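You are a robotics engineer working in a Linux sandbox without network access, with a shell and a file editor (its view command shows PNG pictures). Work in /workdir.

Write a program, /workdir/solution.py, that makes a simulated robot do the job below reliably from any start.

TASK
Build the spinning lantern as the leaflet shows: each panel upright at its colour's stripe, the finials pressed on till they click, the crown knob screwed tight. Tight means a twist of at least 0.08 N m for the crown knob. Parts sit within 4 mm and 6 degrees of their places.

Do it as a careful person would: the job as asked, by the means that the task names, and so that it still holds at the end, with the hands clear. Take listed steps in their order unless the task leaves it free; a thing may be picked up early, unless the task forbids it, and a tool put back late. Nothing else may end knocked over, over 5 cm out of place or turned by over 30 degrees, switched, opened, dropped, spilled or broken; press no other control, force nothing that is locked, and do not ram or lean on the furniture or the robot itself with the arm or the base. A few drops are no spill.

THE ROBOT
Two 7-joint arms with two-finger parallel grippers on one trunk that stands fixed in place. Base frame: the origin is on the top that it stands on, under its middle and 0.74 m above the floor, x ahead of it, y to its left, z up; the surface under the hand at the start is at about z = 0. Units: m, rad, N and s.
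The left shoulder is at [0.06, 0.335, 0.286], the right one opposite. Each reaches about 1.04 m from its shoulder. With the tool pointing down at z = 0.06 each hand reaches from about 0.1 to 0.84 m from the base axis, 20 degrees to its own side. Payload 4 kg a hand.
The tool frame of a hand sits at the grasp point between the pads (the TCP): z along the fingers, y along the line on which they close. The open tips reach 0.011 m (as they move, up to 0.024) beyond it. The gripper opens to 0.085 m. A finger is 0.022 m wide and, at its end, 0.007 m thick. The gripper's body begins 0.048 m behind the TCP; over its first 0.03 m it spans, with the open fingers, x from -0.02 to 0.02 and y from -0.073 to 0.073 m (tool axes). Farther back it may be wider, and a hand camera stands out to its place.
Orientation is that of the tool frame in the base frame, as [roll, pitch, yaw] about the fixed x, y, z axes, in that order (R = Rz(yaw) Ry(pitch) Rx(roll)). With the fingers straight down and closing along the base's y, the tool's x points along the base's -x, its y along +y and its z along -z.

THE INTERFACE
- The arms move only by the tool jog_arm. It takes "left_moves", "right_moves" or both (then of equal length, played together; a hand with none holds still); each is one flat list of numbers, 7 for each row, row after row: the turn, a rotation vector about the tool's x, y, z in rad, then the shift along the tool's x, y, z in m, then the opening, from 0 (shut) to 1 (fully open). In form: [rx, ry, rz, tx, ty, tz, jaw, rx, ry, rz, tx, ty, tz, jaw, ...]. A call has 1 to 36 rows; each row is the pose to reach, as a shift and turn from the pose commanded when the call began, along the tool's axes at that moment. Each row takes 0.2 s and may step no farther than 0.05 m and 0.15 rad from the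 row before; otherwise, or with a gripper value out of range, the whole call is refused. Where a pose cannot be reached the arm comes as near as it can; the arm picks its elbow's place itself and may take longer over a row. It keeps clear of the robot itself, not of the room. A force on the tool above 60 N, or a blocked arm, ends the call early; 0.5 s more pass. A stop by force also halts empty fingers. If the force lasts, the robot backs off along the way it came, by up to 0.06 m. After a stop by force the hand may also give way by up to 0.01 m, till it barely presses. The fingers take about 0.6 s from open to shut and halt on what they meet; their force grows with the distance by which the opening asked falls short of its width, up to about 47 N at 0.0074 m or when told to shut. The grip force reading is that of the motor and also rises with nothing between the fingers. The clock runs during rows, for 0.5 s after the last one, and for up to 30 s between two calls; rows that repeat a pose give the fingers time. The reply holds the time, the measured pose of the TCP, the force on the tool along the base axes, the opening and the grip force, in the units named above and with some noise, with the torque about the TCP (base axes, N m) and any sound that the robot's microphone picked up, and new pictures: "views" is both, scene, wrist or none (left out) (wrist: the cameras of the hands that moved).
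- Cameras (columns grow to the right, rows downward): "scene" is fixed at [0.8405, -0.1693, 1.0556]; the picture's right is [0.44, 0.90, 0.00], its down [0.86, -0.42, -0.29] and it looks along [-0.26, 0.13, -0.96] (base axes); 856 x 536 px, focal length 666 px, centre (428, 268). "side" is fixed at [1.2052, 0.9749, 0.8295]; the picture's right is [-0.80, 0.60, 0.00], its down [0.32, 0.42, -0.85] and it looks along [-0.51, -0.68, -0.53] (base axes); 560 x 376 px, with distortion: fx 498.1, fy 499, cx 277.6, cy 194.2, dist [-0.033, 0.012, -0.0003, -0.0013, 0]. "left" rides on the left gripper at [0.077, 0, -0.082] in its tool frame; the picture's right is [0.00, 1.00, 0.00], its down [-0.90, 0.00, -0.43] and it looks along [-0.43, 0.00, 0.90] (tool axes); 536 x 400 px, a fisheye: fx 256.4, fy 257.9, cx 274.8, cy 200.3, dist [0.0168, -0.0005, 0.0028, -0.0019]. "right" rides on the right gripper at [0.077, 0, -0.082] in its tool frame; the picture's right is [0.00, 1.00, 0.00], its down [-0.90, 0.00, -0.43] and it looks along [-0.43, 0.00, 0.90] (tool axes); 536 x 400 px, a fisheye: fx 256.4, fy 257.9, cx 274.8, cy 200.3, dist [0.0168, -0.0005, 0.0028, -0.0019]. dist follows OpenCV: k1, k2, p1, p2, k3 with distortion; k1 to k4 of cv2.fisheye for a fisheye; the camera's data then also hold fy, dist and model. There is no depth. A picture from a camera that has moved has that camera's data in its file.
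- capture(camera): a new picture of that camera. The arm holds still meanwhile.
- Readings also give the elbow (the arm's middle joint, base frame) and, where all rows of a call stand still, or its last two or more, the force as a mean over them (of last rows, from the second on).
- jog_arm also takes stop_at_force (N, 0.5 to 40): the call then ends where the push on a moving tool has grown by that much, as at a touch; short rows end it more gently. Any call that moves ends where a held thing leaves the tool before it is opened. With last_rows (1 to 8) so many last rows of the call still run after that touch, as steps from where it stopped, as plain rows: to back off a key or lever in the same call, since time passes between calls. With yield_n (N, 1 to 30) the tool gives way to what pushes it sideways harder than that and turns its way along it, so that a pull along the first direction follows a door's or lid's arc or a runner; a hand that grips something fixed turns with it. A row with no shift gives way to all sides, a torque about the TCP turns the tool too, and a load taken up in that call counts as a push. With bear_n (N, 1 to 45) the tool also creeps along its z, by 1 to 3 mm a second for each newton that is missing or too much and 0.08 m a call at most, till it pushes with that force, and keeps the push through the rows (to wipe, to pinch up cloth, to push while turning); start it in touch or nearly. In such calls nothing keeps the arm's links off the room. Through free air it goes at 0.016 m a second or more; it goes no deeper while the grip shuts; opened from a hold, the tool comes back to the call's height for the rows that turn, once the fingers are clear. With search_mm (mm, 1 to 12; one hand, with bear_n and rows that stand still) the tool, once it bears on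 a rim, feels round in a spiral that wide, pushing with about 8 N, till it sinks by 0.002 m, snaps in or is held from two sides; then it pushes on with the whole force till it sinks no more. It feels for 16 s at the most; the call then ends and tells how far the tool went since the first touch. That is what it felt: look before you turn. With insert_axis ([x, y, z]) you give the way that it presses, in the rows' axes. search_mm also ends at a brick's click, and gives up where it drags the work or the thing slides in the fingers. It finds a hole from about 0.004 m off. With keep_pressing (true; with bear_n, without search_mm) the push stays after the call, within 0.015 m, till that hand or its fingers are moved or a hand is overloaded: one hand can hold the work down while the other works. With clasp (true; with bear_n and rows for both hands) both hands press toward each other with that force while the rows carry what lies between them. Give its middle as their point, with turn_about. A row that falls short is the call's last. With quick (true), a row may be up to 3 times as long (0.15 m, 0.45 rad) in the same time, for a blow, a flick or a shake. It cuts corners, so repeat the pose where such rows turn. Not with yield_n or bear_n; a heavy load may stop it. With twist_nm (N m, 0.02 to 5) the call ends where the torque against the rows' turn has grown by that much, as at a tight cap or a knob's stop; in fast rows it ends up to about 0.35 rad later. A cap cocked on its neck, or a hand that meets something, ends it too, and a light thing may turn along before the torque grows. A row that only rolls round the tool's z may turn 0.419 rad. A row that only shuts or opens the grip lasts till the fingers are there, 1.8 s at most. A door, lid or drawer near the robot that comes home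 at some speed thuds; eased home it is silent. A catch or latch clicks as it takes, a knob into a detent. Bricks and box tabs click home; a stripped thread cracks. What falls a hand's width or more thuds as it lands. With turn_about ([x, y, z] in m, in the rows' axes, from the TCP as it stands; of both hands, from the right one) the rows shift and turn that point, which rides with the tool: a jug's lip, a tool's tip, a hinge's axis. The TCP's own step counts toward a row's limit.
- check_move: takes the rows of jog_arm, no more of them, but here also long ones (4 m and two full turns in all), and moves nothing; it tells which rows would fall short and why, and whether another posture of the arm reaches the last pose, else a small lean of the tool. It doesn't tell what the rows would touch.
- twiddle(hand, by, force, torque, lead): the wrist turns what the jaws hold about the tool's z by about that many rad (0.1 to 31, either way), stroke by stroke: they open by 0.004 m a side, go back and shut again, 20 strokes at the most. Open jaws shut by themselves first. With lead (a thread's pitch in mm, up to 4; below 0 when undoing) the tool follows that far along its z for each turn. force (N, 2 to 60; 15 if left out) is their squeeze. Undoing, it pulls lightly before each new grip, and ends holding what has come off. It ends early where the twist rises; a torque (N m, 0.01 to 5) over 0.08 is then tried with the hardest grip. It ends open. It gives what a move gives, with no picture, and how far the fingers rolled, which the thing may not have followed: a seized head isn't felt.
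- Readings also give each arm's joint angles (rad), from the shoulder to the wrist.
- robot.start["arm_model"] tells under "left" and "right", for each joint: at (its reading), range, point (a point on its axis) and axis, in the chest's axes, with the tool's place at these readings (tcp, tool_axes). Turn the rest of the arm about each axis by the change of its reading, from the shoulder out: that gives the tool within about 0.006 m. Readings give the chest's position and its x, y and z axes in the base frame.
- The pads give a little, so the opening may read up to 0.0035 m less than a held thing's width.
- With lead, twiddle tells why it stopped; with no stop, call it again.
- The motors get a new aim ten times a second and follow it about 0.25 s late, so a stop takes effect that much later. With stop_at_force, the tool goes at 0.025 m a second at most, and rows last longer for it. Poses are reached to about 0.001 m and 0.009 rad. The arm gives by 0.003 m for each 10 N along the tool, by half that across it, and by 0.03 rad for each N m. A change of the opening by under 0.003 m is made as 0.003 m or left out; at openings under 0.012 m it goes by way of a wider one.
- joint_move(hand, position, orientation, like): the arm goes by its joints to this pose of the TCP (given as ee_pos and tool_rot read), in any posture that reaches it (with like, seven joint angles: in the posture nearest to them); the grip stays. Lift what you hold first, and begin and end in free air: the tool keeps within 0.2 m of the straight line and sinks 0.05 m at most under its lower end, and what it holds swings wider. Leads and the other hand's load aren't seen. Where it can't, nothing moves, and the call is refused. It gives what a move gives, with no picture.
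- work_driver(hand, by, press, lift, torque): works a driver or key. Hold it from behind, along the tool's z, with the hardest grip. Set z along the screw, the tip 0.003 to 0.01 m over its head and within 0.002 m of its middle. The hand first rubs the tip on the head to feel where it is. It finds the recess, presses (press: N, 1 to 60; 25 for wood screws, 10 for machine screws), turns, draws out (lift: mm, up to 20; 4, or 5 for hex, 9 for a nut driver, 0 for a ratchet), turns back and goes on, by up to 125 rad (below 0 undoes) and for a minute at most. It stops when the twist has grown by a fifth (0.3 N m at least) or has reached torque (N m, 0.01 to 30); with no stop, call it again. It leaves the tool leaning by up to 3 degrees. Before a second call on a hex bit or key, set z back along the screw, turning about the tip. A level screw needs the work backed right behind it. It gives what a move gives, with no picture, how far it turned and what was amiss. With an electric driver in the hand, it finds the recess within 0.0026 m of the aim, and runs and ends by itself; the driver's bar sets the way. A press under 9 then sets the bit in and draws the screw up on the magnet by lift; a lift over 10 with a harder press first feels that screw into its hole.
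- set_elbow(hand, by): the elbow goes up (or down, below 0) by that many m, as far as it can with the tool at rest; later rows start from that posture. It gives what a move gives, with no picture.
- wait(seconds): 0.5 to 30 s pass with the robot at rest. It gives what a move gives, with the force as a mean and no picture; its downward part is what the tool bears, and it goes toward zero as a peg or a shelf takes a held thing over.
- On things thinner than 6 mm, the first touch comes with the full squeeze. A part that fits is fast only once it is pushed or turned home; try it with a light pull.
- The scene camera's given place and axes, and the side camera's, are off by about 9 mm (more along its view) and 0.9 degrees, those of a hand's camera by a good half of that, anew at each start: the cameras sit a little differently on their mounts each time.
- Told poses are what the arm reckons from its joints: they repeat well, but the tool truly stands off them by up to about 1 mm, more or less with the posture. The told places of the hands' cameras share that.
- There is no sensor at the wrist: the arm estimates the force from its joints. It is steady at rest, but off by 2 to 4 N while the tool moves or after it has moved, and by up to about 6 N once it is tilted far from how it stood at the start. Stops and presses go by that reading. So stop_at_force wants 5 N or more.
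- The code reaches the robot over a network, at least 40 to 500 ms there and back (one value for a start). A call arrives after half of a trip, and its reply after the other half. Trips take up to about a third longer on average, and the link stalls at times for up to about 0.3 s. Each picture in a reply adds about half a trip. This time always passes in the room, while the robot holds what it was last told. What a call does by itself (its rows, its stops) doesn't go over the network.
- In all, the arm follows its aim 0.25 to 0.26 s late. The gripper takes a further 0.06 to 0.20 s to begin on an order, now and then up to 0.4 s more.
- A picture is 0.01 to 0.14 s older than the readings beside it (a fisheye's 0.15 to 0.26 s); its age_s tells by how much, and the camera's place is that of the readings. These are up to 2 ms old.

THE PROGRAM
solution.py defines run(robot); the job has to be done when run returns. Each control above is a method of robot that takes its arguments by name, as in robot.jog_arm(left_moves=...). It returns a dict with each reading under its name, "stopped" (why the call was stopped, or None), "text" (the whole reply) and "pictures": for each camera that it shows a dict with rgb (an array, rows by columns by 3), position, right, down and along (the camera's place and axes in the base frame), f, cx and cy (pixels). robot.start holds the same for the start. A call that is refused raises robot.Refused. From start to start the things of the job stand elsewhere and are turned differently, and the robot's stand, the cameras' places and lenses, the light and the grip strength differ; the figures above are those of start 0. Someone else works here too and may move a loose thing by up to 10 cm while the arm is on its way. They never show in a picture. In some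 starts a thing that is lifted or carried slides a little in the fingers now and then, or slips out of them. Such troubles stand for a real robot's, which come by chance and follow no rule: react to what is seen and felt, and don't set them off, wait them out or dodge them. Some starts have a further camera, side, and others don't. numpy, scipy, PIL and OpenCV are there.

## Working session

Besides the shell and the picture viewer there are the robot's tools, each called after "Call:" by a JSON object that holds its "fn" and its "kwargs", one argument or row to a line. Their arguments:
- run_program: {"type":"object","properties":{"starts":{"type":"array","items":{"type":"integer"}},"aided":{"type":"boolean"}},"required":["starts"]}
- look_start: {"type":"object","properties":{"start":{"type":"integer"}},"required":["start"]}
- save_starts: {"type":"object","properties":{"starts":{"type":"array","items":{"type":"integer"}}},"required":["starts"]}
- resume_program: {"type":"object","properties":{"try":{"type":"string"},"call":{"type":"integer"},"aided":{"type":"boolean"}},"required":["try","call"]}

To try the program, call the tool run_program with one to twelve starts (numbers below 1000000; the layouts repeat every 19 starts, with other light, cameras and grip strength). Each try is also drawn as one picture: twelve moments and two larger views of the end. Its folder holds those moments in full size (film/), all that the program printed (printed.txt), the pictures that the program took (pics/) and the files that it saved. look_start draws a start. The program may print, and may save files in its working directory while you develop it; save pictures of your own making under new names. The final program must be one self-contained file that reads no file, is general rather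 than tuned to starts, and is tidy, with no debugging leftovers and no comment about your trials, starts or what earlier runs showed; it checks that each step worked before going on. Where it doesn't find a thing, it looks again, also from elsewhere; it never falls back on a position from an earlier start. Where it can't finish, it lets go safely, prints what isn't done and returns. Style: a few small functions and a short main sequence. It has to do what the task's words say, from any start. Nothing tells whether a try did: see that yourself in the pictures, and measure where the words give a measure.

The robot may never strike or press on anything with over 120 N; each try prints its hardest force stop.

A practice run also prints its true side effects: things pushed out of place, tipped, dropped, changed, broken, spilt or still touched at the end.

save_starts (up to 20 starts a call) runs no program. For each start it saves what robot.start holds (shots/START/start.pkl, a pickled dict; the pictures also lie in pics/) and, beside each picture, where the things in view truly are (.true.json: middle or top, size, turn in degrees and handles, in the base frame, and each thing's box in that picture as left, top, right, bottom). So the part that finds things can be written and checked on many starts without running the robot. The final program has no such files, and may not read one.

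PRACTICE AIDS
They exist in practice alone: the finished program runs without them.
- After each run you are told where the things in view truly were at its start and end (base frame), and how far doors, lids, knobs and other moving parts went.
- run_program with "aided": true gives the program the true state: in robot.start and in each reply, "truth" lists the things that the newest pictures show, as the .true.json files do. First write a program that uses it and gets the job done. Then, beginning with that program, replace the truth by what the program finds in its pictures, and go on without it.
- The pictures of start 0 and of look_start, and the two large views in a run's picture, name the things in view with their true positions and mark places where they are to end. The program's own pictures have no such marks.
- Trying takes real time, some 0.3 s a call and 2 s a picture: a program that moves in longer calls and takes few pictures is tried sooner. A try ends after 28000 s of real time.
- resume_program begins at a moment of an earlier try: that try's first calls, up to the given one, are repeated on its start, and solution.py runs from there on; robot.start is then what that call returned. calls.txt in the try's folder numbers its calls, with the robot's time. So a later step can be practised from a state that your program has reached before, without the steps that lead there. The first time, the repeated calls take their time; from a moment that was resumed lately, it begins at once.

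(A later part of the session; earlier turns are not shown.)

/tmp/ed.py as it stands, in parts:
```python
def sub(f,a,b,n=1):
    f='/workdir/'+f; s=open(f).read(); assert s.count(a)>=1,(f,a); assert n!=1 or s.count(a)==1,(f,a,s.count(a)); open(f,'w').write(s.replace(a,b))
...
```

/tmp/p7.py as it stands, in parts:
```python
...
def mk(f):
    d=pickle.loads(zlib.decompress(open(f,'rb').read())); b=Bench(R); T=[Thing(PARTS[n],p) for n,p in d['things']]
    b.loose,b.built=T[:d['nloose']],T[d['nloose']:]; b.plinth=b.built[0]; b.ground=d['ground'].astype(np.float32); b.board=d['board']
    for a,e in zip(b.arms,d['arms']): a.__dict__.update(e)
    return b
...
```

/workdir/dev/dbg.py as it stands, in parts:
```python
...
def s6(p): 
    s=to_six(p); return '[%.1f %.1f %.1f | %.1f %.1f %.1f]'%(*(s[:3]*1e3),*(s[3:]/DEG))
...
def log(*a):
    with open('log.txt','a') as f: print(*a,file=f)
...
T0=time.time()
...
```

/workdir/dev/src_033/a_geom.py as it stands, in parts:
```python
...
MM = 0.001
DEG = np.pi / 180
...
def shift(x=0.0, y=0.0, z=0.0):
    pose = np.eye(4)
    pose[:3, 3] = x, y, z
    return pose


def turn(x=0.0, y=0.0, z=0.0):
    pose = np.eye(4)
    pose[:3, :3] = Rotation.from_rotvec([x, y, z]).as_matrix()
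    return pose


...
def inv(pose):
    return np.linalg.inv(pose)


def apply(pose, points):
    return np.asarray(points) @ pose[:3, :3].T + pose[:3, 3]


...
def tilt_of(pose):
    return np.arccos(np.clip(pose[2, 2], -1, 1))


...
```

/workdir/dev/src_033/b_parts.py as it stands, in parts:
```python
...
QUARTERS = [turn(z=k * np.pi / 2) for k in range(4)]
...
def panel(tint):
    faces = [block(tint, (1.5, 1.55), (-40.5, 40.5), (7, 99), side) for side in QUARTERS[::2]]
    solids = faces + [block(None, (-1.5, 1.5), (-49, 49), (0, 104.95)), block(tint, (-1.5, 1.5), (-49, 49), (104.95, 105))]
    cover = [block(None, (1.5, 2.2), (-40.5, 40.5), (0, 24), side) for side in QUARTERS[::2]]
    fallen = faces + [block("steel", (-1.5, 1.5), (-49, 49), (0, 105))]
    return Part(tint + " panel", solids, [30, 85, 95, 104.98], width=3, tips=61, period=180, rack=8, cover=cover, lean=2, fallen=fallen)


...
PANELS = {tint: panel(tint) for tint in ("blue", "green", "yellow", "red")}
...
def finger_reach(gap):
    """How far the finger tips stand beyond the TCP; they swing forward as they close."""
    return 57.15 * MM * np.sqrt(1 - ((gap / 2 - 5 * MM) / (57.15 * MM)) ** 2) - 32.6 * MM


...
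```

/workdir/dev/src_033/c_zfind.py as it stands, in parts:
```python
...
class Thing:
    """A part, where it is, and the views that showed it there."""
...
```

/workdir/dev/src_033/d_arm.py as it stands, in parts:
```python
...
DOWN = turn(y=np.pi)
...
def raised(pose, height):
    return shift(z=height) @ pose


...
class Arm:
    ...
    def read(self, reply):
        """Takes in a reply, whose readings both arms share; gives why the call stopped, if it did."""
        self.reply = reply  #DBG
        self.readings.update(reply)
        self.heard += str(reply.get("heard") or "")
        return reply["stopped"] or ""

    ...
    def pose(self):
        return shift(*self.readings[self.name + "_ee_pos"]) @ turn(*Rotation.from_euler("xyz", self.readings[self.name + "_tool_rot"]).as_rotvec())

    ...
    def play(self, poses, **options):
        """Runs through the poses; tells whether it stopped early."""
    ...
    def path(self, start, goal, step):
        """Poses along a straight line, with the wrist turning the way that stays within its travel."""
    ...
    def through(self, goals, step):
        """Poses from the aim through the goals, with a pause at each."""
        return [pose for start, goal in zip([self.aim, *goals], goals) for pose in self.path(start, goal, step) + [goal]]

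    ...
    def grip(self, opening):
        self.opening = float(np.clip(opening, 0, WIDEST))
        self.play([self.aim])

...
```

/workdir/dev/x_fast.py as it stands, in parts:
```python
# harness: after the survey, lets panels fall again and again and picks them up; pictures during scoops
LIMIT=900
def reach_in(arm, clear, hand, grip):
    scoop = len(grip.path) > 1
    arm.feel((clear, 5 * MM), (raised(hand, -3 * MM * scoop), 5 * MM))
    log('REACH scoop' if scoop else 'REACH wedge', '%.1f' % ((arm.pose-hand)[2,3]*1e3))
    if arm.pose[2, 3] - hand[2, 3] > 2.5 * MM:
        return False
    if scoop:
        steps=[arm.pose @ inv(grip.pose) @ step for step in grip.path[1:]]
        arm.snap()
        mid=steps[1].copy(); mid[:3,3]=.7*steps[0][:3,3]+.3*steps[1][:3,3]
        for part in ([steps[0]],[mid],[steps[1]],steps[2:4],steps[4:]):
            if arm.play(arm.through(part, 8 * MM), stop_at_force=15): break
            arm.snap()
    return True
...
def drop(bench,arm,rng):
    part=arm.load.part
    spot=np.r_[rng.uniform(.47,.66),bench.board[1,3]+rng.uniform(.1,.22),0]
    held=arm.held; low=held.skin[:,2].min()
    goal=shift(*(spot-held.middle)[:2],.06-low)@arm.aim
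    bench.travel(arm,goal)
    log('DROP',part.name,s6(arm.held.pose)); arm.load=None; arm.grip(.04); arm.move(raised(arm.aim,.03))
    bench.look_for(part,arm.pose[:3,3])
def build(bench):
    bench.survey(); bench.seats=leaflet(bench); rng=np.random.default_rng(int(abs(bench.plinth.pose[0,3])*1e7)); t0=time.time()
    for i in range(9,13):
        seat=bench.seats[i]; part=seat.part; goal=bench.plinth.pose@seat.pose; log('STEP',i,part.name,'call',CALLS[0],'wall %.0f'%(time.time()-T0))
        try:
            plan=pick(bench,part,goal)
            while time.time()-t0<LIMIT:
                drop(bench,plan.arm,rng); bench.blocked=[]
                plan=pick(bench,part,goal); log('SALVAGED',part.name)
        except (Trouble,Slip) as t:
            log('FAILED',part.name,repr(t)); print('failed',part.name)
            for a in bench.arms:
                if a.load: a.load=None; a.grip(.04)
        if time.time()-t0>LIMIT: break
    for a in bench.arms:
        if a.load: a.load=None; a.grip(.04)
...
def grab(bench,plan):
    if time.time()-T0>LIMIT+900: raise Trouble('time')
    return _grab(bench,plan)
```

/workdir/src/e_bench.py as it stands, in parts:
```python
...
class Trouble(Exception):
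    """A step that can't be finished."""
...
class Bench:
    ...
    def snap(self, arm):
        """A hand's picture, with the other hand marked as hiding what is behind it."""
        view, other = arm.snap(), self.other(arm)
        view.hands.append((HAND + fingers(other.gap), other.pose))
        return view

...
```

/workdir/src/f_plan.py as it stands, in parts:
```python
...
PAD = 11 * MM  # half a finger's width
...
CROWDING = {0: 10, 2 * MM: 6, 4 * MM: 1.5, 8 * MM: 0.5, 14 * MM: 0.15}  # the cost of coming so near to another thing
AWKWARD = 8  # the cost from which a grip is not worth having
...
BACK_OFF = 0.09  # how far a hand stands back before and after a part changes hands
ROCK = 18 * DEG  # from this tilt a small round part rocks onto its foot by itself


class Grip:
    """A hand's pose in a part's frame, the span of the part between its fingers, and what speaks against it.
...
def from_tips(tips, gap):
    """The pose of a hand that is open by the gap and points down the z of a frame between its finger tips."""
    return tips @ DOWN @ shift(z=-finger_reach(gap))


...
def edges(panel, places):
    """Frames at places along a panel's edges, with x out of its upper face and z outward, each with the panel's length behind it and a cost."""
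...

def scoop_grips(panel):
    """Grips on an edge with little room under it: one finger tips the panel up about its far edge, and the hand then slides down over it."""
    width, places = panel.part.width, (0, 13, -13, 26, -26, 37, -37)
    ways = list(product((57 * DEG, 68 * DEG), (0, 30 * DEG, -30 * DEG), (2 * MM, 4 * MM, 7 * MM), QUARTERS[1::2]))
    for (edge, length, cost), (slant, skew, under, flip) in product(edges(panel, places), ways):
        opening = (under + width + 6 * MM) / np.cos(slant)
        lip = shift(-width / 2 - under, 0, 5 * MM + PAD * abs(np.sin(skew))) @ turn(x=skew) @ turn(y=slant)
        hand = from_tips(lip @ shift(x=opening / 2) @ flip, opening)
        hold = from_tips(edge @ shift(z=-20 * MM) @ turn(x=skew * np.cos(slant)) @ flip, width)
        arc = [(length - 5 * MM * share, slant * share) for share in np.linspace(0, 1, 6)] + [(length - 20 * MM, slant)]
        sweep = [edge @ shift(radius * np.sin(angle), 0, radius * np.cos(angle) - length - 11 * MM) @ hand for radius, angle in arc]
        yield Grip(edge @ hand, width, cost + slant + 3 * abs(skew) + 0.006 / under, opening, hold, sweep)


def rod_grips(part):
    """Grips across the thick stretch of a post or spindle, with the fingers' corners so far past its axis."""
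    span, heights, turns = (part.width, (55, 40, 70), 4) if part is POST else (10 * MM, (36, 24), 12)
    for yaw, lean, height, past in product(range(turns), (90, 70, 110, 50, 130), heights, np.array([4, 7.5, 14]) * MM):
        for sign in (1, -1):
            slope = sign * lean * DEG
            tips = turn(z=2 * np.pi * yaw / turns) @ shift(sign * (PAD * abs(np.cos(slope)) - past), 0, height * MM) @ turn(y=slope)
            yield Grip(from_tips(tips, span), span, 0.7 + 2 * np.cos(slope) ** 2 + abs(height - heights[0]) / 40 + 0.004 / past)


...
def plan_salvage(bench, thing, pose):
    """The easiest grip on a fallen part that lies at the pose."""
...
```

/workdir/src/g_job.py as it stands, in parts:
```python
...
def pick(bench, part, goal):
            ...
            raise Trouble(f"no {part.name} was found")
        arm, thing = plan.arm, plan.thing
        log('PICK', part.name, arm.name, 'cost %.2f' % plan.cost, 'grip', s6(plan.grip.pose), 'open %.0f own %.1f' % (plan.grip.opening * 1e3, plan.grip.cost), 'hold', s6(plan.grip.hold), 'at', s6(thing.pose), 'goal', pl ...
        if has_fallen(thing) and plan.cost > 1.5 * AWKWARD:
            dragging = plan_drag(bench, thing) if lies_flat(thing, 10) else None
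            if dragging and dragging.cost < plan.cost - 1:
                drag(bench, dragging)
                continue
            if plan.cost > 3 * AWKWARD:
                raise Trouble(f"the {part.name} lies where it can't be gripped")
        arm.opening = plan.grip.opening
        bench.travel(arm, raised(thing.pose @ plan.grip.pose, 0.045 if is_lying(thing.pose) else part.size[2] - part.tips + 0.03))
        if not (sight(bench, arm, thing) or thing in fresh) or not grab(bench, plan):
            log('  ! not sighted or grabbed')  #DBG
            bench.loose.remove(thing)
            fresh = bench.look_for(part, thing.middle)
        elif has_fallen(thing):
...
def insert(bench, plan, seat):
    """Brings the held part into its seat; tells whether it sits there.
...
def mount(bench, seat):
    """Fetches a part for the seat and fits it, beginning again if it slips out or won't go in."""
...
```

View /tmp/a.png

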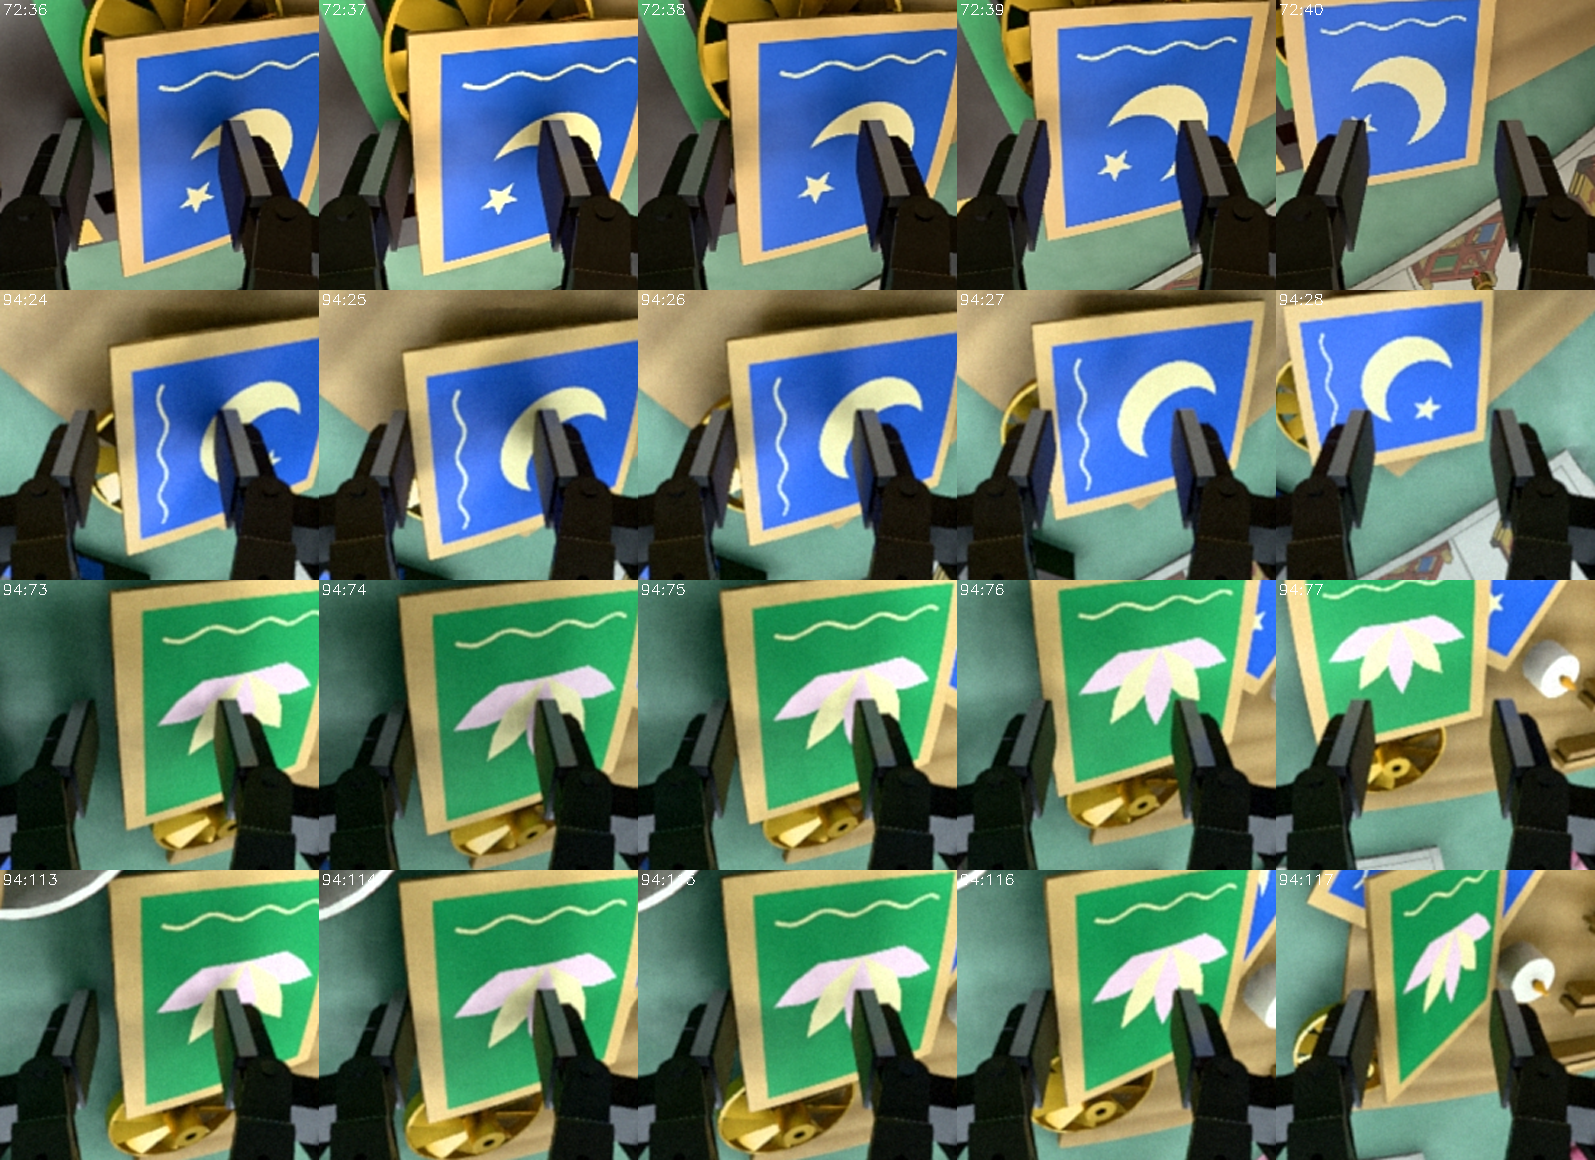

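```bash
cd /workdir && python3 - <<'E'
import sys; sys.path.insert(0,'/tmp')
from ed import *
s=open('src/f_plan.py').read()
a=s.index('def scoop_grips(panel):'); b=s.index('def rod_grips(part):')
new='''def scoop_grips(panel):
    """Grips on an edge with little room under it: one finger tips the panel up about its far edge, and the hand then slides down over it."""
    width, shares = panel.part.width, np.linspace(0, 1, 6)
    ways = list(product(np.array([35, 42, 49]) * DEG, (0, 25 * DEG, -25 * DEG), (2 * MM, 4 * MM, 7 * MM), QUARTERS[1::2]))
    for (edge, length, cost), (slant, skew, under, flip) in product(edges(panel, (0, 14, -14, 28, -28)), ways):
        opening, depth = (under + width + 7 * MM) / np.cos(slant), under / np.sin(slant)

        def hand(share, inset, push):
            lip = edge @ shift(z=-length - push) @ turn(y=share * STEEP) @ shift(-width / 2, 0, length + PAD * abs(np.sin(skew)))
            return from_tips(lip @ turn(x=skew) @ turn(y=slant * (1 - share)) @ shift(opening / 2, 0, -inset) @ flip, opening)

        hold = from_tips(edge @ turn(x=skew) @ shift(z=-18 * MM) @ flip, width)
        sweep = [hand(share, depth + 5 * MM * share, 3 * MM) for share in shares] + [hand(1, 24 * MM, 3 * MM)]
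        yield Grip(hand(0, depth, -5 * MM - under / np.tan(slant)), width, cost + 1.5 * (np.tan(slant) / np.cos(skew)) ** 2 + 0.004 / under, opening, hold, sweep)


'''
open('src/f_plan.py','w').write(s[:a]+new+s[b:])
sub('src/f_plan.py',"ROCK = 18 * DEG  # from this tilt a small round part rocks onto its foot by itself\n","ROCK = 18 * DEG  # from this tilt a small round part rocks onto its foot by itself\nSTEEP = 60 * DEG  # a panel that is tipped up so far stays put as a finger slides down it\n",1)
sub('src/g_job.py',"if plan.cost > 3 * AWKWARD:","if plan.cost > sum(CROWDING.values()):",1)
E
cat /tmp/p7.py | cut -c1-220 | head -50
```

```text
exec(open('/workdir/dev/ld.py').read())
import re,zlib,time
def p6(a): return from_six(np.r_[np.array(a[:3])*MM,np.array(a[3:])*DEG])
class R: start=dict(left_ee_pos=A(.34,.36,.36),left_tool_rot=A(3.14,0,0),right_ee_pos=A(.34,-.36,.36),right_tool_rot=A(3.14,0,0))
def mk(f):
    d=pickle.loads(zlib.decompress(open(f,'rb').read())); b=Bench(R); T=[Thing(PARTS[n],p) for n,p in d['things']]
    b.loose,b.built=T[:d['nloose']],T[d['nloose']:]; b.plinth=b.built[0]; b.ground=d['ground'].astype(np.float32); b.board=d['board']
    for a,e in zip(b.arms,d['arms']): a.__dict__.update(e)
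    return b
def desc(p,pose):
    g=p.grip; h=pose@g.pose
    return '%s cost %.1f own %.1f %s open %.0f lean %.0f tips %s'%(p.arm.name,p.cost,g.cost,'SCOOP' if len(g.path)>1 else 'wedge',g.opening*1e3,tilt_of(h@DOWN)/DEG,(apply(h,(0,0,.024))*1e3).round())
if __name__=='__main__':
  for f,c,a in [('033_start105/state10','green',(560.0,-47.5,11.5,-49.5,69.1,65.6)),('033_start105/state10','green',(574.2,-49.1,11.6,-68.8,-54.4,-79.7)),('033_start105/state10','green',(589.2,-51.6,11.1,-66.8,-56.9,-77.
              ('031_start83/state11','yellow',(592.3,-28.0,6.4,105.1,-27.9,106.7)),('031_start83/state11','yellow',(560,-130,9.5,0,90,0)),('031_start83/state11','yellow',(640,-150,9.5,0,91,0))]:
    b=mk('runs/'+f+'.pkz'); P=PANELS[c]; b.loose=[t for t in b.loose if t.part is not P]; t=Thing(P,p6(a)); b.update(t,t.pose); b.loose.append(t)
    t0=time.time(); p=plan_salvage(b,t,t.pose); print(f,s6(t.pose),'tilt %.1f>%.1f'%(np.arccos(abs(p6(a)[2,0]))/DEG,np.arccos(min(1,abs(t.pose[2,0])))/DEG),'\n   ',desc(p,t.pose),'%.1fs'%(time.time()-t0))
    if lies_flat(t,10) and p.cost>12:
        t0=time.time(); q=plan_drag(b,t); print('    drag',q and (q.cost,(q.goal-t.pose)[:2,3],desc(plan_salvage(b,t,q.goal),q.goal)),'%.1fs'%(time.time()-t0))
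```

```bash
cd /workdir && python3 - <<'E'
import sys; sys.path.insert(0,'/tmp')
from ed import *
sub('src/g_job.py','''    if arm.pose[2, 3] - hand[2, 3] > 2.5 * MM:
        return False
    if scoop:
        arm.play(arm.through([arm.pose @ inv(grip.pose) @ step for step in grip.path[1:]], 8 * MM), stop_at_force=15)
    return True
''','''    short = (arm.pose - hand)[2, 3]
    if scoop and short < 2.5 * MM:
        arm.play(arm.through([raised(hand, short) @ inv(grip.pose) @ step for step in grip.path[1:]], 8 * MM), stop_at_force=15)
    return short < 2.5 * MM
''',1)
s=open('dev/x_fast.py').read()
s=s.replace("steps=[arm.pose @ inv(grip.pose) @ step for step in grip.path[1:]]","steps=[raised(hand,(arm.pose-hand)[2,3]) @ inv(grip.pose) @ step for step in grip.path[1:]]")
s=s.replace("for part in ([steps[0]],[mid],[steps[1]],steps[2:4],steps[4:]):","for part in (steps[:1],steps[1:2],steps[2:-1],steps[-1:]):").replace("        arm.snap()\n        mid=","        mid=")
s=s.replace("'%.1f' % ((arm.pose-hand)[2,3]*1e3))","'%.1f' % ((arm.pose-hand)[2,3]*1e3), 'lean %.0f' % (tilt_of(hand@DOWN)/DEG))")
s=s.replace("spot=np.r_[rng.uniform(.47,.66),bench.board[1,3]+rng.uniform(.1,.22),0]","k=rng.uniform(.2,.75); spot=(1-k)*np.r_[bench.board[:2,3]+(rng.uniform(-.09,.09),0),0]+k*bench.plinth.middle")
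s=s.replace("rng=np.random.default_rng(int(abs(bench.plinth.pose[0,3])*1e7)); t0=time.time()","rng=np.random.default_rng(int(abs(bench.plinth.pose[0,3])*1e7))\n    for seat in bench.seats[:9]: mount(bench,seat)\n    t0=time.time(); END[0]=t0+LIMIT+400")
s=s.replace("if time.time()-T0>LIMIT+900: raise","if time.time()>END[0]: raise").replace("LIMIT=900","LIMIT=1300; END=[1e99]")
s=s.replace("def reach_in(arm, clear, hand, grip):\n    scoop = len(grip.path) > 1\n","def reach_in(arm, clear, hand, grip):\n    scoop = len(grip.path) > 1\n")
open('dev/x_fast.py','w').write(s)
E
python3 /tmp/p7.py; dev/build.sh dev/dbg.py dev/x_fast.py; grep -n "arm.through" src/g_job.py | head; python3 - <<'E'
exec(open('/workdir/dev/ld.py').read())
P=PANELS['blue']; t=Thing(P,shift(0,0,.0095)@turn(y=np.pi/2))
g=next(scoop_grips(t)); print(g.opening,g.cost)
for st in g.path:
    h=t.pose@st; r=finger_reach(g.opening); print((apply(h,[(0,g.opening/2,r),(0,-g.opening/2,r)])*1e3).round(1).tolist(), round(tilt_of(h@DOWN)/DEG))
print(s6(inv(g.hold)@turn(y=0)@g.path[-1]) if 0 else '')
E
```

```text
033_start105/state10 [560.0 -47.5 11.8 | -50.40 68.56 64.39] tilt 11.5>10.8 
    left cost 21.2 own 1.4 wedge open 54 lean 23 tips [577.  22.  12.] 1.2s
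033_start105/state10 [574.2 -49.2 12.2 | -69.45 -54.78 -79.20] tilt 11.4>10.8 
    left cost 21.2 own 1.4 wedge open 54 lean 23 tips [586.  21.  12.] 1.1s
033_start105/state10 [589.2 -51.7 11.7 | -67.22 -56.90 -77.04] tilt 10.8>10.5 
    left cost 21.2 own 1.4 wedge open 54 lean 23 tips [597.  19.  11.] 1.0s
033_start105/state10 [606.0 -55.0 12.2 | -71.96 -74.60 -64.97] tilt 5.8>5.8 
    left cost 21.7 own 0.0 wedge open 15 lean 96 tips [625.   7.   6.] 1.1s
    drag (np.float64(10.819315351537584), array([ 0.035, -0.036]), 'left cost 10.4 own 5.4 SCOOP open 18 lean 41 tips [586.  -9.  12.]') 5.3s
031_start83/state11 [592.3 -28.0 5.1 | 104.49 -27.91 107.36] tilt 5.0>5.1 
    right cost 22.2 own 1.5 wedge open 33 lean 46 tips [624. -76.   1.] 1.0s
    drag (np.float64(7.5001766150642775), array([ 0.035, -0.035]), 'left cost 7.0 own 3.7 SCOOP open 15 lean 55 tips [693. -41.  12.]') 3.1s
031_start83/state11 [560.0 -130.0 9.5 | 0.00 90.00 0.00] tilt 0.0>0.0 
    right cost 21.9 own 2.1 wedge open 54 lean 33 tips [ 612. -144.   -4.] 1.0s
    drag (np.float64(7.5997255128090675), array([0.035, 0.035]), 'left cost 7.2 own 4.0 SCOOP open 21 lean 41 tips [676. -49.  11.]') 8.1s
031_start83/state11 [640.0 -150.0 9.5 | 0.00 90.00 0.00] tilt 1.0>0.0 
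    right cost 7.8 own 4.4 SCOOP open 21 lean 41 tips [725. -98.  11.] 0.9s
1971 solution.py
48:        arm.play(arm.through([raised(hand, short) @ inv(grip.pose) @ step for step in grip.path[1:]], 8 * MM), stop_at_force=15)
0.014649295065137473 2.7354358948485533
[[110.0, -0.0, 6.0], [101.6, 0.0, 18.0]] 55
[[99.1, -0.0, 6.0], [90.7, 0.0, 18.0]] 55
[[96.6, 0.0, 27.0], [87.2, 0.0, 38.2]] 50
[[89.7, 0.0, 47.0], [79.3, 0.0, 57.3]] 45
[[78.7, 0.0, 65.0], [67.4, 0.0, 74.5]] 40
[[64.1, 0.0, 80.4], [52.1, 0.0, 88.8]] 35
[[46.6, 0.0, 92.3], [33.9, 0.0, 99.7]] 30
[[38.8, 0.0, 78.9], [26.1, 0.0, 86.2]] 30
```

Call:
{"fn": "run_program", "kwargs": {
  "starts": [72,90,94,105]
}}

```text
start 72: the program ran to its end; ended at 1186 s after 465 calls; force stops 0; side effects: ln red on the floor; picture: runs/036_start72/film.png
truly, at the start (base frame, m): lantern plinth middle [0.57, 0.019, 0.013], turned 165.0 degrees; battery tea light middle [0.695, -0.384, 0.015], turned 20.0 degrees; battery tea light middle [0.67, -0.186, 0.019], turned 22.0 degrees; lantern spindle middle [0.552, 0.168, 0.068], turned 88.0 degrees; picture drum middle [0.594, -0.136, 0.028], turned -138.0 degrees; vane wheel middle [0.495, -0.141, 0.018], turned 162.0 degrees; grooved post middle [0.656, 0.164, 0.082], turned 88.0 degrees; grooved post middle [0.604, 0.166, 0.082], turned 88.0 degrees; grooved post middle [0.5, 0.169, 0.082], turned 88.0 degrees; grooved post middle [0.448, 0.171, 0.082], turned 88.0 degrees; red lantern panel middle [0.642, -0.325, 0.061], turned 87.0 degrees; yellow lantern panel middle [0.584, -0.322, 0.061], turned 87.0 degrees; green lantern panel middle [0.526, -0.319, 0.061], turned 87.0 degrees; blue lantern panel middle [0.468, -0.316, 0.061],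 turned 87.0 degrees; roof frame middle [0.51, 0.364, 0.023], turned 70.0 degrees; corner finial middle [0.659, 0.224, 0.019], turned 88.0 degrees
truly, at the end (base frame, m): lantern plinth middle [0.57, 0.019, 0.013], turned 165.0 degrees; battery tea light middle [0.598, 0.012, 0.029], turned 6.0 degrees; battery tea light middle [0.544, 0.026, 0.029], turned 38.0 degrees; lantern spindle middle [0.57, 0.019, 0.068], turned 20.0 degrees; picture drum middle [0.571, 0.019, 0.091], turned -141.0 degrees; vane wheel middle [0.57, 0.019, 0.121], turned 165.0 degrees; grooved post middle [0.609, -0.048, 0.081], turned 76.0 degrees; grooved post middle [0.637, 0.058, 0.081], turned 75.0 degrees; grooved post middle [0.503, -0.021, 0.081], turned 75.0 degrees; grooved post middle [0.531, 0.086, 0.081], turned 76.0 degrees; red lantern panel middle [0.727, -0.222, -0.738], turned -41.0 degrees; yellow lantern panel middle [0.504, -0.16, 0.016], turned 75.0 degrees; green lantern panel middle [0.55, -0.154, 0.012], turned 77.0 degrees; blue lantern panel middle [0.471, -0.197, 0.01], turned 157.0 degrees; roof frame middle [0.51, 0.364, 0.023], turned 71.0 degrees; corner finial middle [0.659, 0.224, 0.019], turned 88.0 degrees
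failed blue panel
failed green panel
failed yellow panel

start 90: the program ran to its end; ended at 1282 s after 470 calls; force stops 0; side effects: none; picture: runs/036_start90/film.png
truly, at the start (base frame, m): lantern plinth middle [0.546, 0.014, 0.013], turned -7.0 degrees; battery tea light middle [0.693, -0.232, 0.019], turned -177.0 degrees; battery tea light middle [0.703, -0.17, 0.019], turned 43.0 degrees; lantern spindle middle [0.557, 0.168, 0.068], turned 88.0 degrees; picture drum middle [0.612, -0.173, 0.028], turned -177.0 degrees; vane wheel middle [0.513, -0.144, 0.018], turned -165.0 degrees; grooved post middle [0.661, 0.165, 0.082], turned 88.0 degrees; grooved post middle [0.609, 0.166, 0.082], turned 88.0 degrees; grooved post middle [0.505, 0.169, 0.082], turned 88.0 degrees; grooved post middle [0.453, 0.171, 0.082], turned 88.0 degrees; red lantern panel middle [0.683, -0.32, 0.061], turned 89.0 degrees; yellow lantern panel middle [0.625, -0.319, 0.061], turned 89.0 degrees; green lantern panel middle [0.567, -0.318, 0.061], turned 89.0 degrees; blue lantern panel middle [0.509, -0.316, 0.061], turned 89.0 degrees; roof frame middle [0.48, 0.359, 0.023], turned -144.0 degrees; corner finial middle [0.664, 0.225, 0.019], turned 88.0 degrees
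truly, at the end (base frame, m): lantern plinth middle [0.546, 0.014, 0.013], turned -7.0 degrees; battery tea light middle [0.519, 0.018, 0.029], turned -78.0 degrees; battery tea light middle [0.574, 0.012, 0.029], turned 36.0 degrees; lantern spindle middle [0.546, 0.014, 0.068], turned 23.0 degrees; picture drum middle [0.546, 0.014, 0.091], turned -108.0 degrees; vane wheel middle [0.546, 0.014, 0.121], turned -150.0 degrees; grooved post middle [0.593, -0.047, 0.081], turned 83.0 degrees; grooved post middle [0.607, 0.062, 0.081], turned 83.0 degrees; grooved post middle [0.498, 0.076, 0.081], turned 83.0 degrees; grooved post middle [0.484, -0.034, 0.081], turned 83.0 degrees; red lantern panel middle [0.729, -0.311, 0.06], turned 85.0 degrees; yellow lantern panel middle [0.671, -0.305, 0.06], turned 85.0 degrees; green lantern panel middle [0.723, -0.143, 0.01], turned 176.0 degrees; blue lantern panel middle [0.619, -0.251, 0.026], turned -95.0 degrees; roof frame middle [0.48, 0.359, 0.023], turned -144.0 degrees; corner finial middle [0.663, 0.225, 0.019], turned 88.0 degrees
failed blue panel
failed green panel

start 94: the program ran to its end; ended at 1152 s after 464 calls; force stops 0; side effects: none; picture: runs/036_start94/film.png
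truly, at the start (base frame, m): lantern plinth middle [0.493, 0.022, 0.013], turned 101.0 degrees; battery tea light middle [0.622, -0.217, 0.019], turned -172.0 degrees; battery tea light middle [0.559, -0.233, 0.019], turned 95.0 degrees; lantern spindle middle [0.565, 0.17, 0.068], turned 90.0 degrees; picture drum middle [0.649, -0.082, 0.02], turned -4.0 degrees; vane wheel middle [0.505, -0.148, 0.018], turned 44.0 degrees; grooved post middle [0.669, 0.17, 0.082], turned 90.0 degrees; grooved post middle [0.617, 0.17, 0.082], turned 90.0 degrees; grooved post middle [0.513, 0.17, 0.082], turned 90.0 degrees; grooved post middle [0.461, 0.17, 0.082], turned 90.0 degrees; red lantern panel middle [0.65, -0.325, 0.061], turned 90.0 degrees; yellow lantern panel middle [0.592, -0.325, 0.061], turned 90.0 degrees; green lantern panel middle [0.534, -0.325, 0.061], turned 90.0 degrees; blue lantern panel middle [0.476, -0.325, 0.061], turned 90.0 degrees; roof frame middle [0.466, 0.333, 0.023], turned 87.0 degrees; corner finial middle [0.67, 0.23, 0.019], turned 90.0 degrees
truly, at the end (base frame, m): lantern plinth middle [0.493, 0.022, 0.013], turned 101.0 degrees; battery tea light middle [0.488, 0.049, 0.029], turned 127.0 degrees; battery tea light middle [0.499, -0.005, 0.029], turned 65.0 degrees; lantern spindle middle [0.493, 0.022, 0.068], turned 22.0 degrees; picture drum middle [0.493, 0.022, 0.091], turned 17.0 degrees; vane wheel middle [0.493, 0.022, 0.121], turned 64.0 degrees; grooved post middle [0.429, 0.066, 0.081], turned 11.0 degrees; grooved post middle [0.557, -0.022, 0.081], turned 100.0 degrees; grooved post middle [0.449, -0.042, 0.081], turned 11.0 degrees; grooved post middle [0.537, 0.086, 0.081], turned 101.0 degrees; red lantern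 panel middle [0.632, -0.324, 0.06], turned 93.0 degrees; yellow lantern panel middle [0.573, -0.327, 0.06], turned 93.0 degrees; green lantern panel middle [0.561, -0.088, 0.02], turned -4.0 degrees; blue lantern panel middle [0.46, -0.214, 0.01], turned 69.0 degrees; roof frame middle [0.466, 0.333, 0.023], turned 87.0 degrees; corner finial middle [0.67, 0.23, 0.019], turned 90.0 degrees
failed blue panel

start 105: the program ran to its end; ended at 974 s after 405 calls; force stops 0; side effects: none; picture: runs/036_start105/film.png
truly, at the start (base frame, m): lantern plinth middle [0.552, 0.107, 0.013], turned -82.0 degrees; battery tea light middle [0.712, -0.179, 0.014], turned 100.0 degrees; battery tea light middle [0.665, -0.058, 0.019], turned 90.0 degrees; lantern spindle middle [0.556, 0.269, 0.068], turned 93.0 degrees; picture drum middle [0.587, -0.09, 0.028], turned 90.0 degrees; vane wheel middle [0.482, -0.052, 0.018], turned -124.0 degrees; grooved post middle [0.66, 0.275, 0.082], turned 93.0 degrees; grooved post middle [0.608, 0.272, 0.082], turned 93.0 degrees; grooved post middle [0.504, 0.267, 0.082], turned 93.0 degrees; grooved post middle [0.452, 0.264, 0.082], turned 93.0 degrees; red lantern panel middle [0.65, -0.225, 0.061], turned 90.0 degrees; yellow lantern panel middle [0.592, -0.225, 0.061], turned 90.0 degrees; green lantern panel middle [0.534, -0.225, 0.061], turned 90.0 degrees; blue lantern panel middle [0.476, -0.225, 0.061], turned 90.0 degrees; roof frame middle [0.459, 0.475, 0.023], turned 71.0 degrees; corner finial middle [0.658, 0.335, 0.019], turned 93.0 degrees
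truly, at the end (base frame, m): lantern plinth middle [0.552, 0.109, 0.013], turned -83.0 degrees; battery tea light middle [0.549, 0.136, 0.029], turned -159.0 degrees; battery tea light middle [0.556, 0.081, 0.029], turned 95.0 degrees; lantern spindle middle [0.552, 0.109, 0.068], turned 108.0 degrees; picture drum middle [0.553, 0.109, 0.091], turned 131.0 degrees; vane wheel middle [0.552, 0.108, 0.121], turned -164.0 degrees; grooved post middle [0.49, 0.157, 0.081], turned 97.0 degrees; grooved post middle [0.613, 0.061, 0.081], turned 97.0 degrees; grooved post middle [0.504, 0.047, 0.081], turned 97.0 degrees; grooved post middle [0.599, 0.17, 0.081], turned 97.0 degrees; red lantern panel middle [0.516, -0.04, 0.014], turned 120.0 degrees; yellow lantern panel middle [0.483, -0.12, 0.013], turned 94.0 degrees; green lantern panel middle [0.39, -0.138, 0.01], turned 100.0 degrees; blue lantern panel middle [0.561, -0.043, 0.01], turned 34.0 degrees; roof frame middle [0.459, 0.474, 0.023], turned 71.0 degrees; corner finial middle [0.658, 0.335, 0.019], turned 93.0 degrees
failed blue panel
failed green panel
failed yellow panel
failed red panel
```

```bash
cd /workdir; cat > dev/sal.sh <<'E'
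#!/bin/bash
# usage: sal.sh RUN : summary of the salvage attempts of a drop harness run
for r in /workdir/runs/$(printf %03d $((10#$1)))_*; do echo "== $(basename $r)"; awk '/^DROP/{f=1} f' $r/log.txt | grep -E '^(DROP|PICK|REACH|SALV|FAILED|DRAG|PUSH|  ! g|  view)' | sed -E -e 's/ grip \[[^]]*\]//' -e 's/ hold \[[^]]*\]//' -e 's/ goal .*//' -e 's/PICK [a-z]* panel (.)[a-z]* cost/\1/' -e 's/^DROP.*/DROP/' -e 's/\.[0-9] / /g' -e 's/Trouble..the [a-z]+ panel//' -e 's/(SALVAGED|FAILED) [a-z]+ panel/\1/' -e 's/REACH //' -e 's/  ! grab failed/X/' -e 's/ at / /' | awk '/^  view/{if(!v)v=$2;next}{printf "%s%s", (v?" v"v:""), (/^(DROP|[lr] |DRAG|PUSH)/?"\n":" | ") $0; v=""}' | cut -c1-${2:-150}; echo; done
E
chmod +x dev/sal.sh; dev/sal.sh 36
```

```text
== 036_start105

DROP v61
r 1.66 open 22 own 1 [528 -107 54 | 91 -2 29.4] v64 | wedge 0 lean 5 | SALVAGED
DROP v65
l 20.94 open 21 own 2 [553 8 22 | 98 -55 93.1] | FAILED  lies where it can't be gripped")
r 2.57 open 15 own 0 [534 -224 8 | 0 -1 -0.1] v68
r 1.99 open 15 own 1 [516 -227 113 | -179 -0 -4.8] v72 | wedge 0 lean 3
DROP v73
r 6.27 open 19 own 4 [468 -121 17 | 130 9 -113.1] v76 | scoop -1 lean 41 v77 | X v81
r 10.89 open 17 own 3 [456 -124 18 | 130 10 -112.2] v84 | scoop -1 lean 48 v85 | X v89
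r 19.35 open 18 own 5 [445 -127 17 | 130 11 -112.1] | FAILED  lies where it can't be gripped")
r 0.94 open 15 own 0 [593 -223 8 | 0 -2 -0.1] v92
r 0.88 open 15 own 0 [555 -242 8 | 0 -1 1.8] v96 | wedge -0 lean 2
DROP v97
r 21.94 open 54 own 2 [533 -116 10 | 3 -89 4.4] | FAILED  lies where it can't be gripped")
r 0.56 open 15 own 0 [650 -223 8 | 0 -1 0.2] v100
r 0.61 open 15 own 0 [612 -227 8 | 0 -2 1.5] v104 | wedge 0 lean 11
DROP v105
l 4.48 open 37 own 2 [526 -25 23 | 127 -4 -110.9] v108 | wedge 1 lean 23 | SALVAGED | FAILED Trouble("the left arm's way is blocked")

== 036_start72

DROP v65
r 13.70 open 29 own 3 [469 -200 9 | 52 -60 69.6] v68 | wedge 0 lean 17 | X v69
r 21.92 open 54 own 2 [484 -162 9 | 82 59 -82.4] | FAILED  lies where it can't be gripped")
r 0.48 open 15 own 0 [527 -318 8 | 0 -2 -2.5] v72 | wedge -0 lean 10
DROP v73
r 21.91 open 54 own 2 [569 -198 12 | 126 1 -126.4] | FAILED  lies where it can't be gripped")
r 0.57 open 15 own 0 [586 -321 8 | -0 -2 -2.6] v76 | wedge -0 lean 10
DROP v77
r 21.91 open 54 own 2 [520 -217 12 | -0 -89 -0.8] | FAILED  lies where it can't be gripped")
r 0.85 open 15 own 0 [643 -323 8 | -0 -2 -2.6] v80 | wedge -0 lean 10
DROP v81
r 4.46 open 37 own 2 [470 -313 31 | 125 -3 125.9] v88 | wedge 0 lean 33 | SALVAGED
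DROP v89
l 16.91 open 18 own 5 [537 -174 17 | 129 -4 119.8] v92 | scoop 3 lean 37 | X v93
r 19.63 open 18 own 6 [537 -174 17 | 129 -5 119.8]
DRAG right cost 16.25 [35.3553 35.3553 -0.    ] v96
l 9.08 open 26 own 4 [577 -130 15 | 11 92 -11.3] v99 | scoop 9 lean 38 | X v100
l 12.96 open 21 own 5 [584 -123 9 | 12 89 -12.9]
DRAG right cost 10.19 [ 35.3553 -35.3553  -0.    ] v103
l 9.77 open 21 own 4 [620 -158 9 | 118 -17 118.4] v106 | scoop -1 lean 41 v107 | X v111
l 19.84 open 21 own 4 [617 -161 9 | 117 -18 117.5]
DRAG right cost 10.28 [  0. -25.   0.] v114
l 9.58 open 18 own 5 [619 -187 9 | 14 89 -14.3] v117 | scoop -3 lean 41 v118 | X v122
l 13.63 open 18 own 5 [618 -189 9 | 116 -19 116.8]
DRAG right cost 10.38 [  0. -25.  -0.] v125
l 9.05 open 15 own 3 [619 -209 9 | 115 -21 115.6] v128 | scoop -0 lean 55 v129 | SALVAGED

== 036_start90

DROP v61
r 1.00 open 22 own 0 [538 -251 8 | 0 19 -2.6] v64 | wedge -0 lean 5 | X v65 | FAILED Trouble('no blue panel was found')
r 0.72 open 15 own 0 [568 -317 8 | -0 -1 -1.2] v84
r 18.85 open 15 own 0 [612 -289 8 | 0 -1 -2.0] v88 | wedge -0 lean 10
DROP v89
r 15.64 open 21 own 4 [640 -179 9 | -68 -69 -68.3]
DRAG right cost 11.47 [ 17.6777 -17.6777   0.    ] v92
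l 9.84 open 21 own 3 [659 -196 9 | -70 68 70.4] v95 | scoop -0 lean 41 v96 | X v100
l 14.15 open 21 own 3 [658 -203 9 | -68 -69 -68.7]
DRAG right cost 8.01 [50. -0.  0.] v103
r 7.29 open 21 own 3 [707 -203 9 | -68 -69 -68.2] v106 | scoop -0 lean 41 v107 | X v111
r 10.75 open 21 own 3 [706 -211 9 | -69 69 69.7] v114 | scoop -0 lean 41 v115 | X v119
l 11.31 open 21 own 3 [706 -218 9 | -69 -69 -69.2] v122 | scoop -0 lean 41 v123 | X v127
r 14.82 open 18 own 4 [704 -225 9 | -68 69 68.3]
DRAG right cost 12.63 [-35.3553  35.3553   0.    ] v130
l 12.10 open 21 own 3 [671 -189 9 | -69 -69 -69.2] v133 | scoop -0 lean 41 v134 | X v138
l 16.48 open 15 own 2 [670 -196 9 | -69 -69 -69.3]
DRAG right cost 10.91 [50. -0.  0.] v141
l 7.16 open 15 own 3 [719 -195 9 | -66 71 66.3] v144 | FAILED Trouble('time')

== 036_start94

DROP v65
r 21.91 open 54 own 2 [516 -228 9 | 123 7 -123.9] | FAILED  lies where it can't be gripped")
r 0.42 open 15 own 0 [536 -324 8 | 0 -1 0.1] v68 | wedge 0 lean 10
DROP v69
r 2.90 open 37 own 1 [367 -321 7 | -26 73 21.1] v76 | wedge 0 lean 22 | SALVAGED
DROP v77
r 21.90 open 54 own 2 [490 -204 13 | -108 -36 -104.3]
DRAG right cost 8.97 [150.   0.  -0.] v80
r 7.87 open 21 own 4 [641 -203 9 | -29 86 29.2] v83 | scoop -0 lean 41 v84 | X v88
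r 11.81 open 21 own 4 [638 -198 9 | -105 -36 -105.1] v91 | scoop -0 lean 41 v92 | X v96
r 15.68 open 21 own 4 [634 -193 9 | -30 86 30.6]
DRAG right cost 9.18 [-17.6777  17.6777  -0.    ] v99
r 9.07 open 21 own 4 [616 -174 9 | -104 -37 -104.2] v102 | scoop -0 lean 41 v103 | X v107
l 18.01 open 21 own 3 [613 -171 9 | -32 85 32.4]
DRAG right cost 12.78 [-17.6777 -17.6777   0.    ] v110
l 11.82 open 21 own 3 [594 -190 9 | -103 -39 -103.1] v113 | scoop -0 lean 41 v114 | X v118
l 12.10 open 21 own 3 [594 -195 9 | -34 85 34.4]
DRAG right cost 8.94 [-25.   0.  -0.] v121
l 8.73 open 21 own 3 [570 -194 9 | -34 85 34.9] v124 | scoop -1 lean 41 v125 | SALVAGED
DROP v129
r 6.04 open 37 own 2 [510 -134 13 | -76 -51 -82.9] v132 | wedge 0 lean 38 | SALVAGED
```

```bash
cd /workdir && grep -n "TABLE =" src/*.py && python3 - <<'E'
import sys; sys.path.insert(0,'/tmp')
from ed import *
sub('src/f_plan.py',"ways = list(product(np.array([35, 42, 49]) * DEG, (0, 25 * DEG, -25 * DEG), (2 * MM, 4 * MM, 7 * MM), QUARTERS[1::2]))",
 "ways = list(product((35 * DEG, 40 * DEG), np.array([0, 18, -18, 34, -34]) * DEG, (2 * MM, 5 * MM), QUARTERS[1::2]))",1)
sub('src/f_plan.py',"cost + 1.5 * (np.tan(slant) / np.cos(skew)) ** 2 + 0.004 / under","cost + 8 * (np.tan(slant) / np.cos(skew)) ** 6 + 0.003 / under",1)
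E
cat > /tmp/p8.py <<'E'
import sys; sys.argv=sys.argv[:1]+sys.argv[1:]
src=open('/tmp/p7.py').read().split("if __name__")[0]; exec(src)
# map of scoop costs for a flat panel over the board
f=sys.argv[1]; b=mk('runs/'+f+'.pkz'); P=PANELS['blue']; b.loose=[t for t in b.loose if t.part is not P]
print(f,'board',s6(b.board),'plinth',s6(b.plinth.pose))
for yaw in (0,30,60):
    row=[]
    for x,y in [(115,70),(115,110),(115,150),(115,180),(70,180),(0,180),(-70,180),(-115,180),(-115,120)]:
        pose=b.board@shift(x*MM,y*MM,.0095)@turn(z=yaw*DEG)@turn(y=np.pi/2)@shift(z=-.0525); t=Thing(P,pose); b.loose.append(t)
        p=plan_salvage(b,t,pose); b.loose.pop(); h=pose@p.grip.pose
        row.append('%4.1f%s%s%4d'%(p.cost,p.arm.name[0],'S' if len(p.grip.path)>1 else 'w',np.degrees(np.arctan2(-h[1,2],-h[0,2]))))
    print(yaw,' | '.join(row))
E
(python3 /tmp/p8.py 033_start105/state09 & python3 /tmp/p8.py 033_start94/state09 > /tmp/o2; wait; cat /tmp/o2); (python3 /tmp/p8.py 029_start90/state09 & python3 /tmp/p8.py 026_start72/state09 > /tmp/o2; wait; cat /tmp/o2)
```

```text
src/c_zfind.py:5:TABLE = np.array([[0.36, -0.56], [0.76, 0.64]])
033_start105/state09 board [564.5 -224.4 0.0 | 0.00 0.00 -0.14] plinth [551.9 107.3 0.0 | 0.01 -0.02 -81.94]
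0 22.4rw -90 | 22.0rw -90 | 16.1lS  89 |  7.0lS  89 | 22.0rw -90 | 22.0rw -90 | 22.0rw   0 | 21.3rw   0 | 21.2rw   0
30 20.7rS -78 | 19.7rS -78 | 10.4rS -78 |  8.1rS -78 | 22.0rw 119 | 22.0rw -60 | 21.9lw  29 | 21.8lw  29 | 21.2rw  29
60 10.7lS  93 |  8.3lS  93 |  8.2lS  93 |  7.1lS  77 | 18.8lS  59 | 21.9rw 149 | 21.9lw  59 | 21.4rw  59 | 21.2rw  59
033_start94/state09 board [565.3 -325.1 0.0 | 0.00 0.00 -0.04] plinth [493.0 22.0 -0.2 | -0.01 -0.01 100.71]
0 22.1rw  89 | 22.1rw -90 | 15.6rS 123 |  7.2lS 107 |  7.1lS  89 | 21.9rw -90 | 21.3rw   0 | 21.2rw   0 | 21.2rw   0
30 21.9rw 119 | 21.9rw 119 | 14.8rS -78 | 11.0rS -78 | 21.9rw 119 | 21.9rw 119 | 21.4rw  29 | 21.2rw  29 | 21.2rw  29
60 15.7lS  93 |  9.2lS  93 |  8.0lS  77 |  7.4lS  77 |  6.8lS  77 |  7.8lS  59 | 21.2rw  59 | 21.2rw  59 | 21.2rw  59
029_start90/state09 board [598.1 -318.8 0.0 | 0.00 0.00 -1.52] plinth [546.2 15.3 -0.1 | -0.02 -0.01 -6.93]
0 22.4rw -91 | 22.1rw -91 | 16.7lS 106 |  7.3lS 106 |  8.2lS  88 | 21.9rw -91 | 21.9rw -91 | 21.2rw  -1 | 21.2rw  -1
30 21.9rw 118 | 21.9rw 118 | 21.9rw 118 | 22.0rw 118 | 21.9rw 118 | 21.9rw 118 | 21.9rw 118 | 21.3rw  28 | 21.2rw  28
60 21.9rw 148 | 17.6lS  92 |  8.9lS  92 |  8.6lS  92 |  8.0lS  76 | 21.9rw 148 | 21.4rw  58 | 21.2rw  58 | 21.2rw  58
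026_start72/state09 board [556.4 -319.1 0.0 | 0.00 0.00 -2.86] plinth [570.3 17.9 0.0 | 0.05 -0.04 165.56]
0 22.1rw  87 | 22.2rw -92 | 21.9rw -92 | 19.4lS  87 | 21.9rw -92 | 21.9rw -92 | 21.3rw  -2 | 21.2rw  -2 | 21.2rw  -2
30 21.9rw 117 | 21.9rw 117 | 13.1rS -80 |  9.2rS -80 | 21.9rw 117 | 21.9rw 117 | 21.6rw  27 | 21.2rw  27 | 21.2rw  27
60 16.2lS  91 |  9.3lS  91 |  9.4lS  91 |  8.8lS  91 | 14.8lS  75 | 21.9rw 147 | 21.2rw  57 | 21.2rw  57 | 21.2rw  57
```

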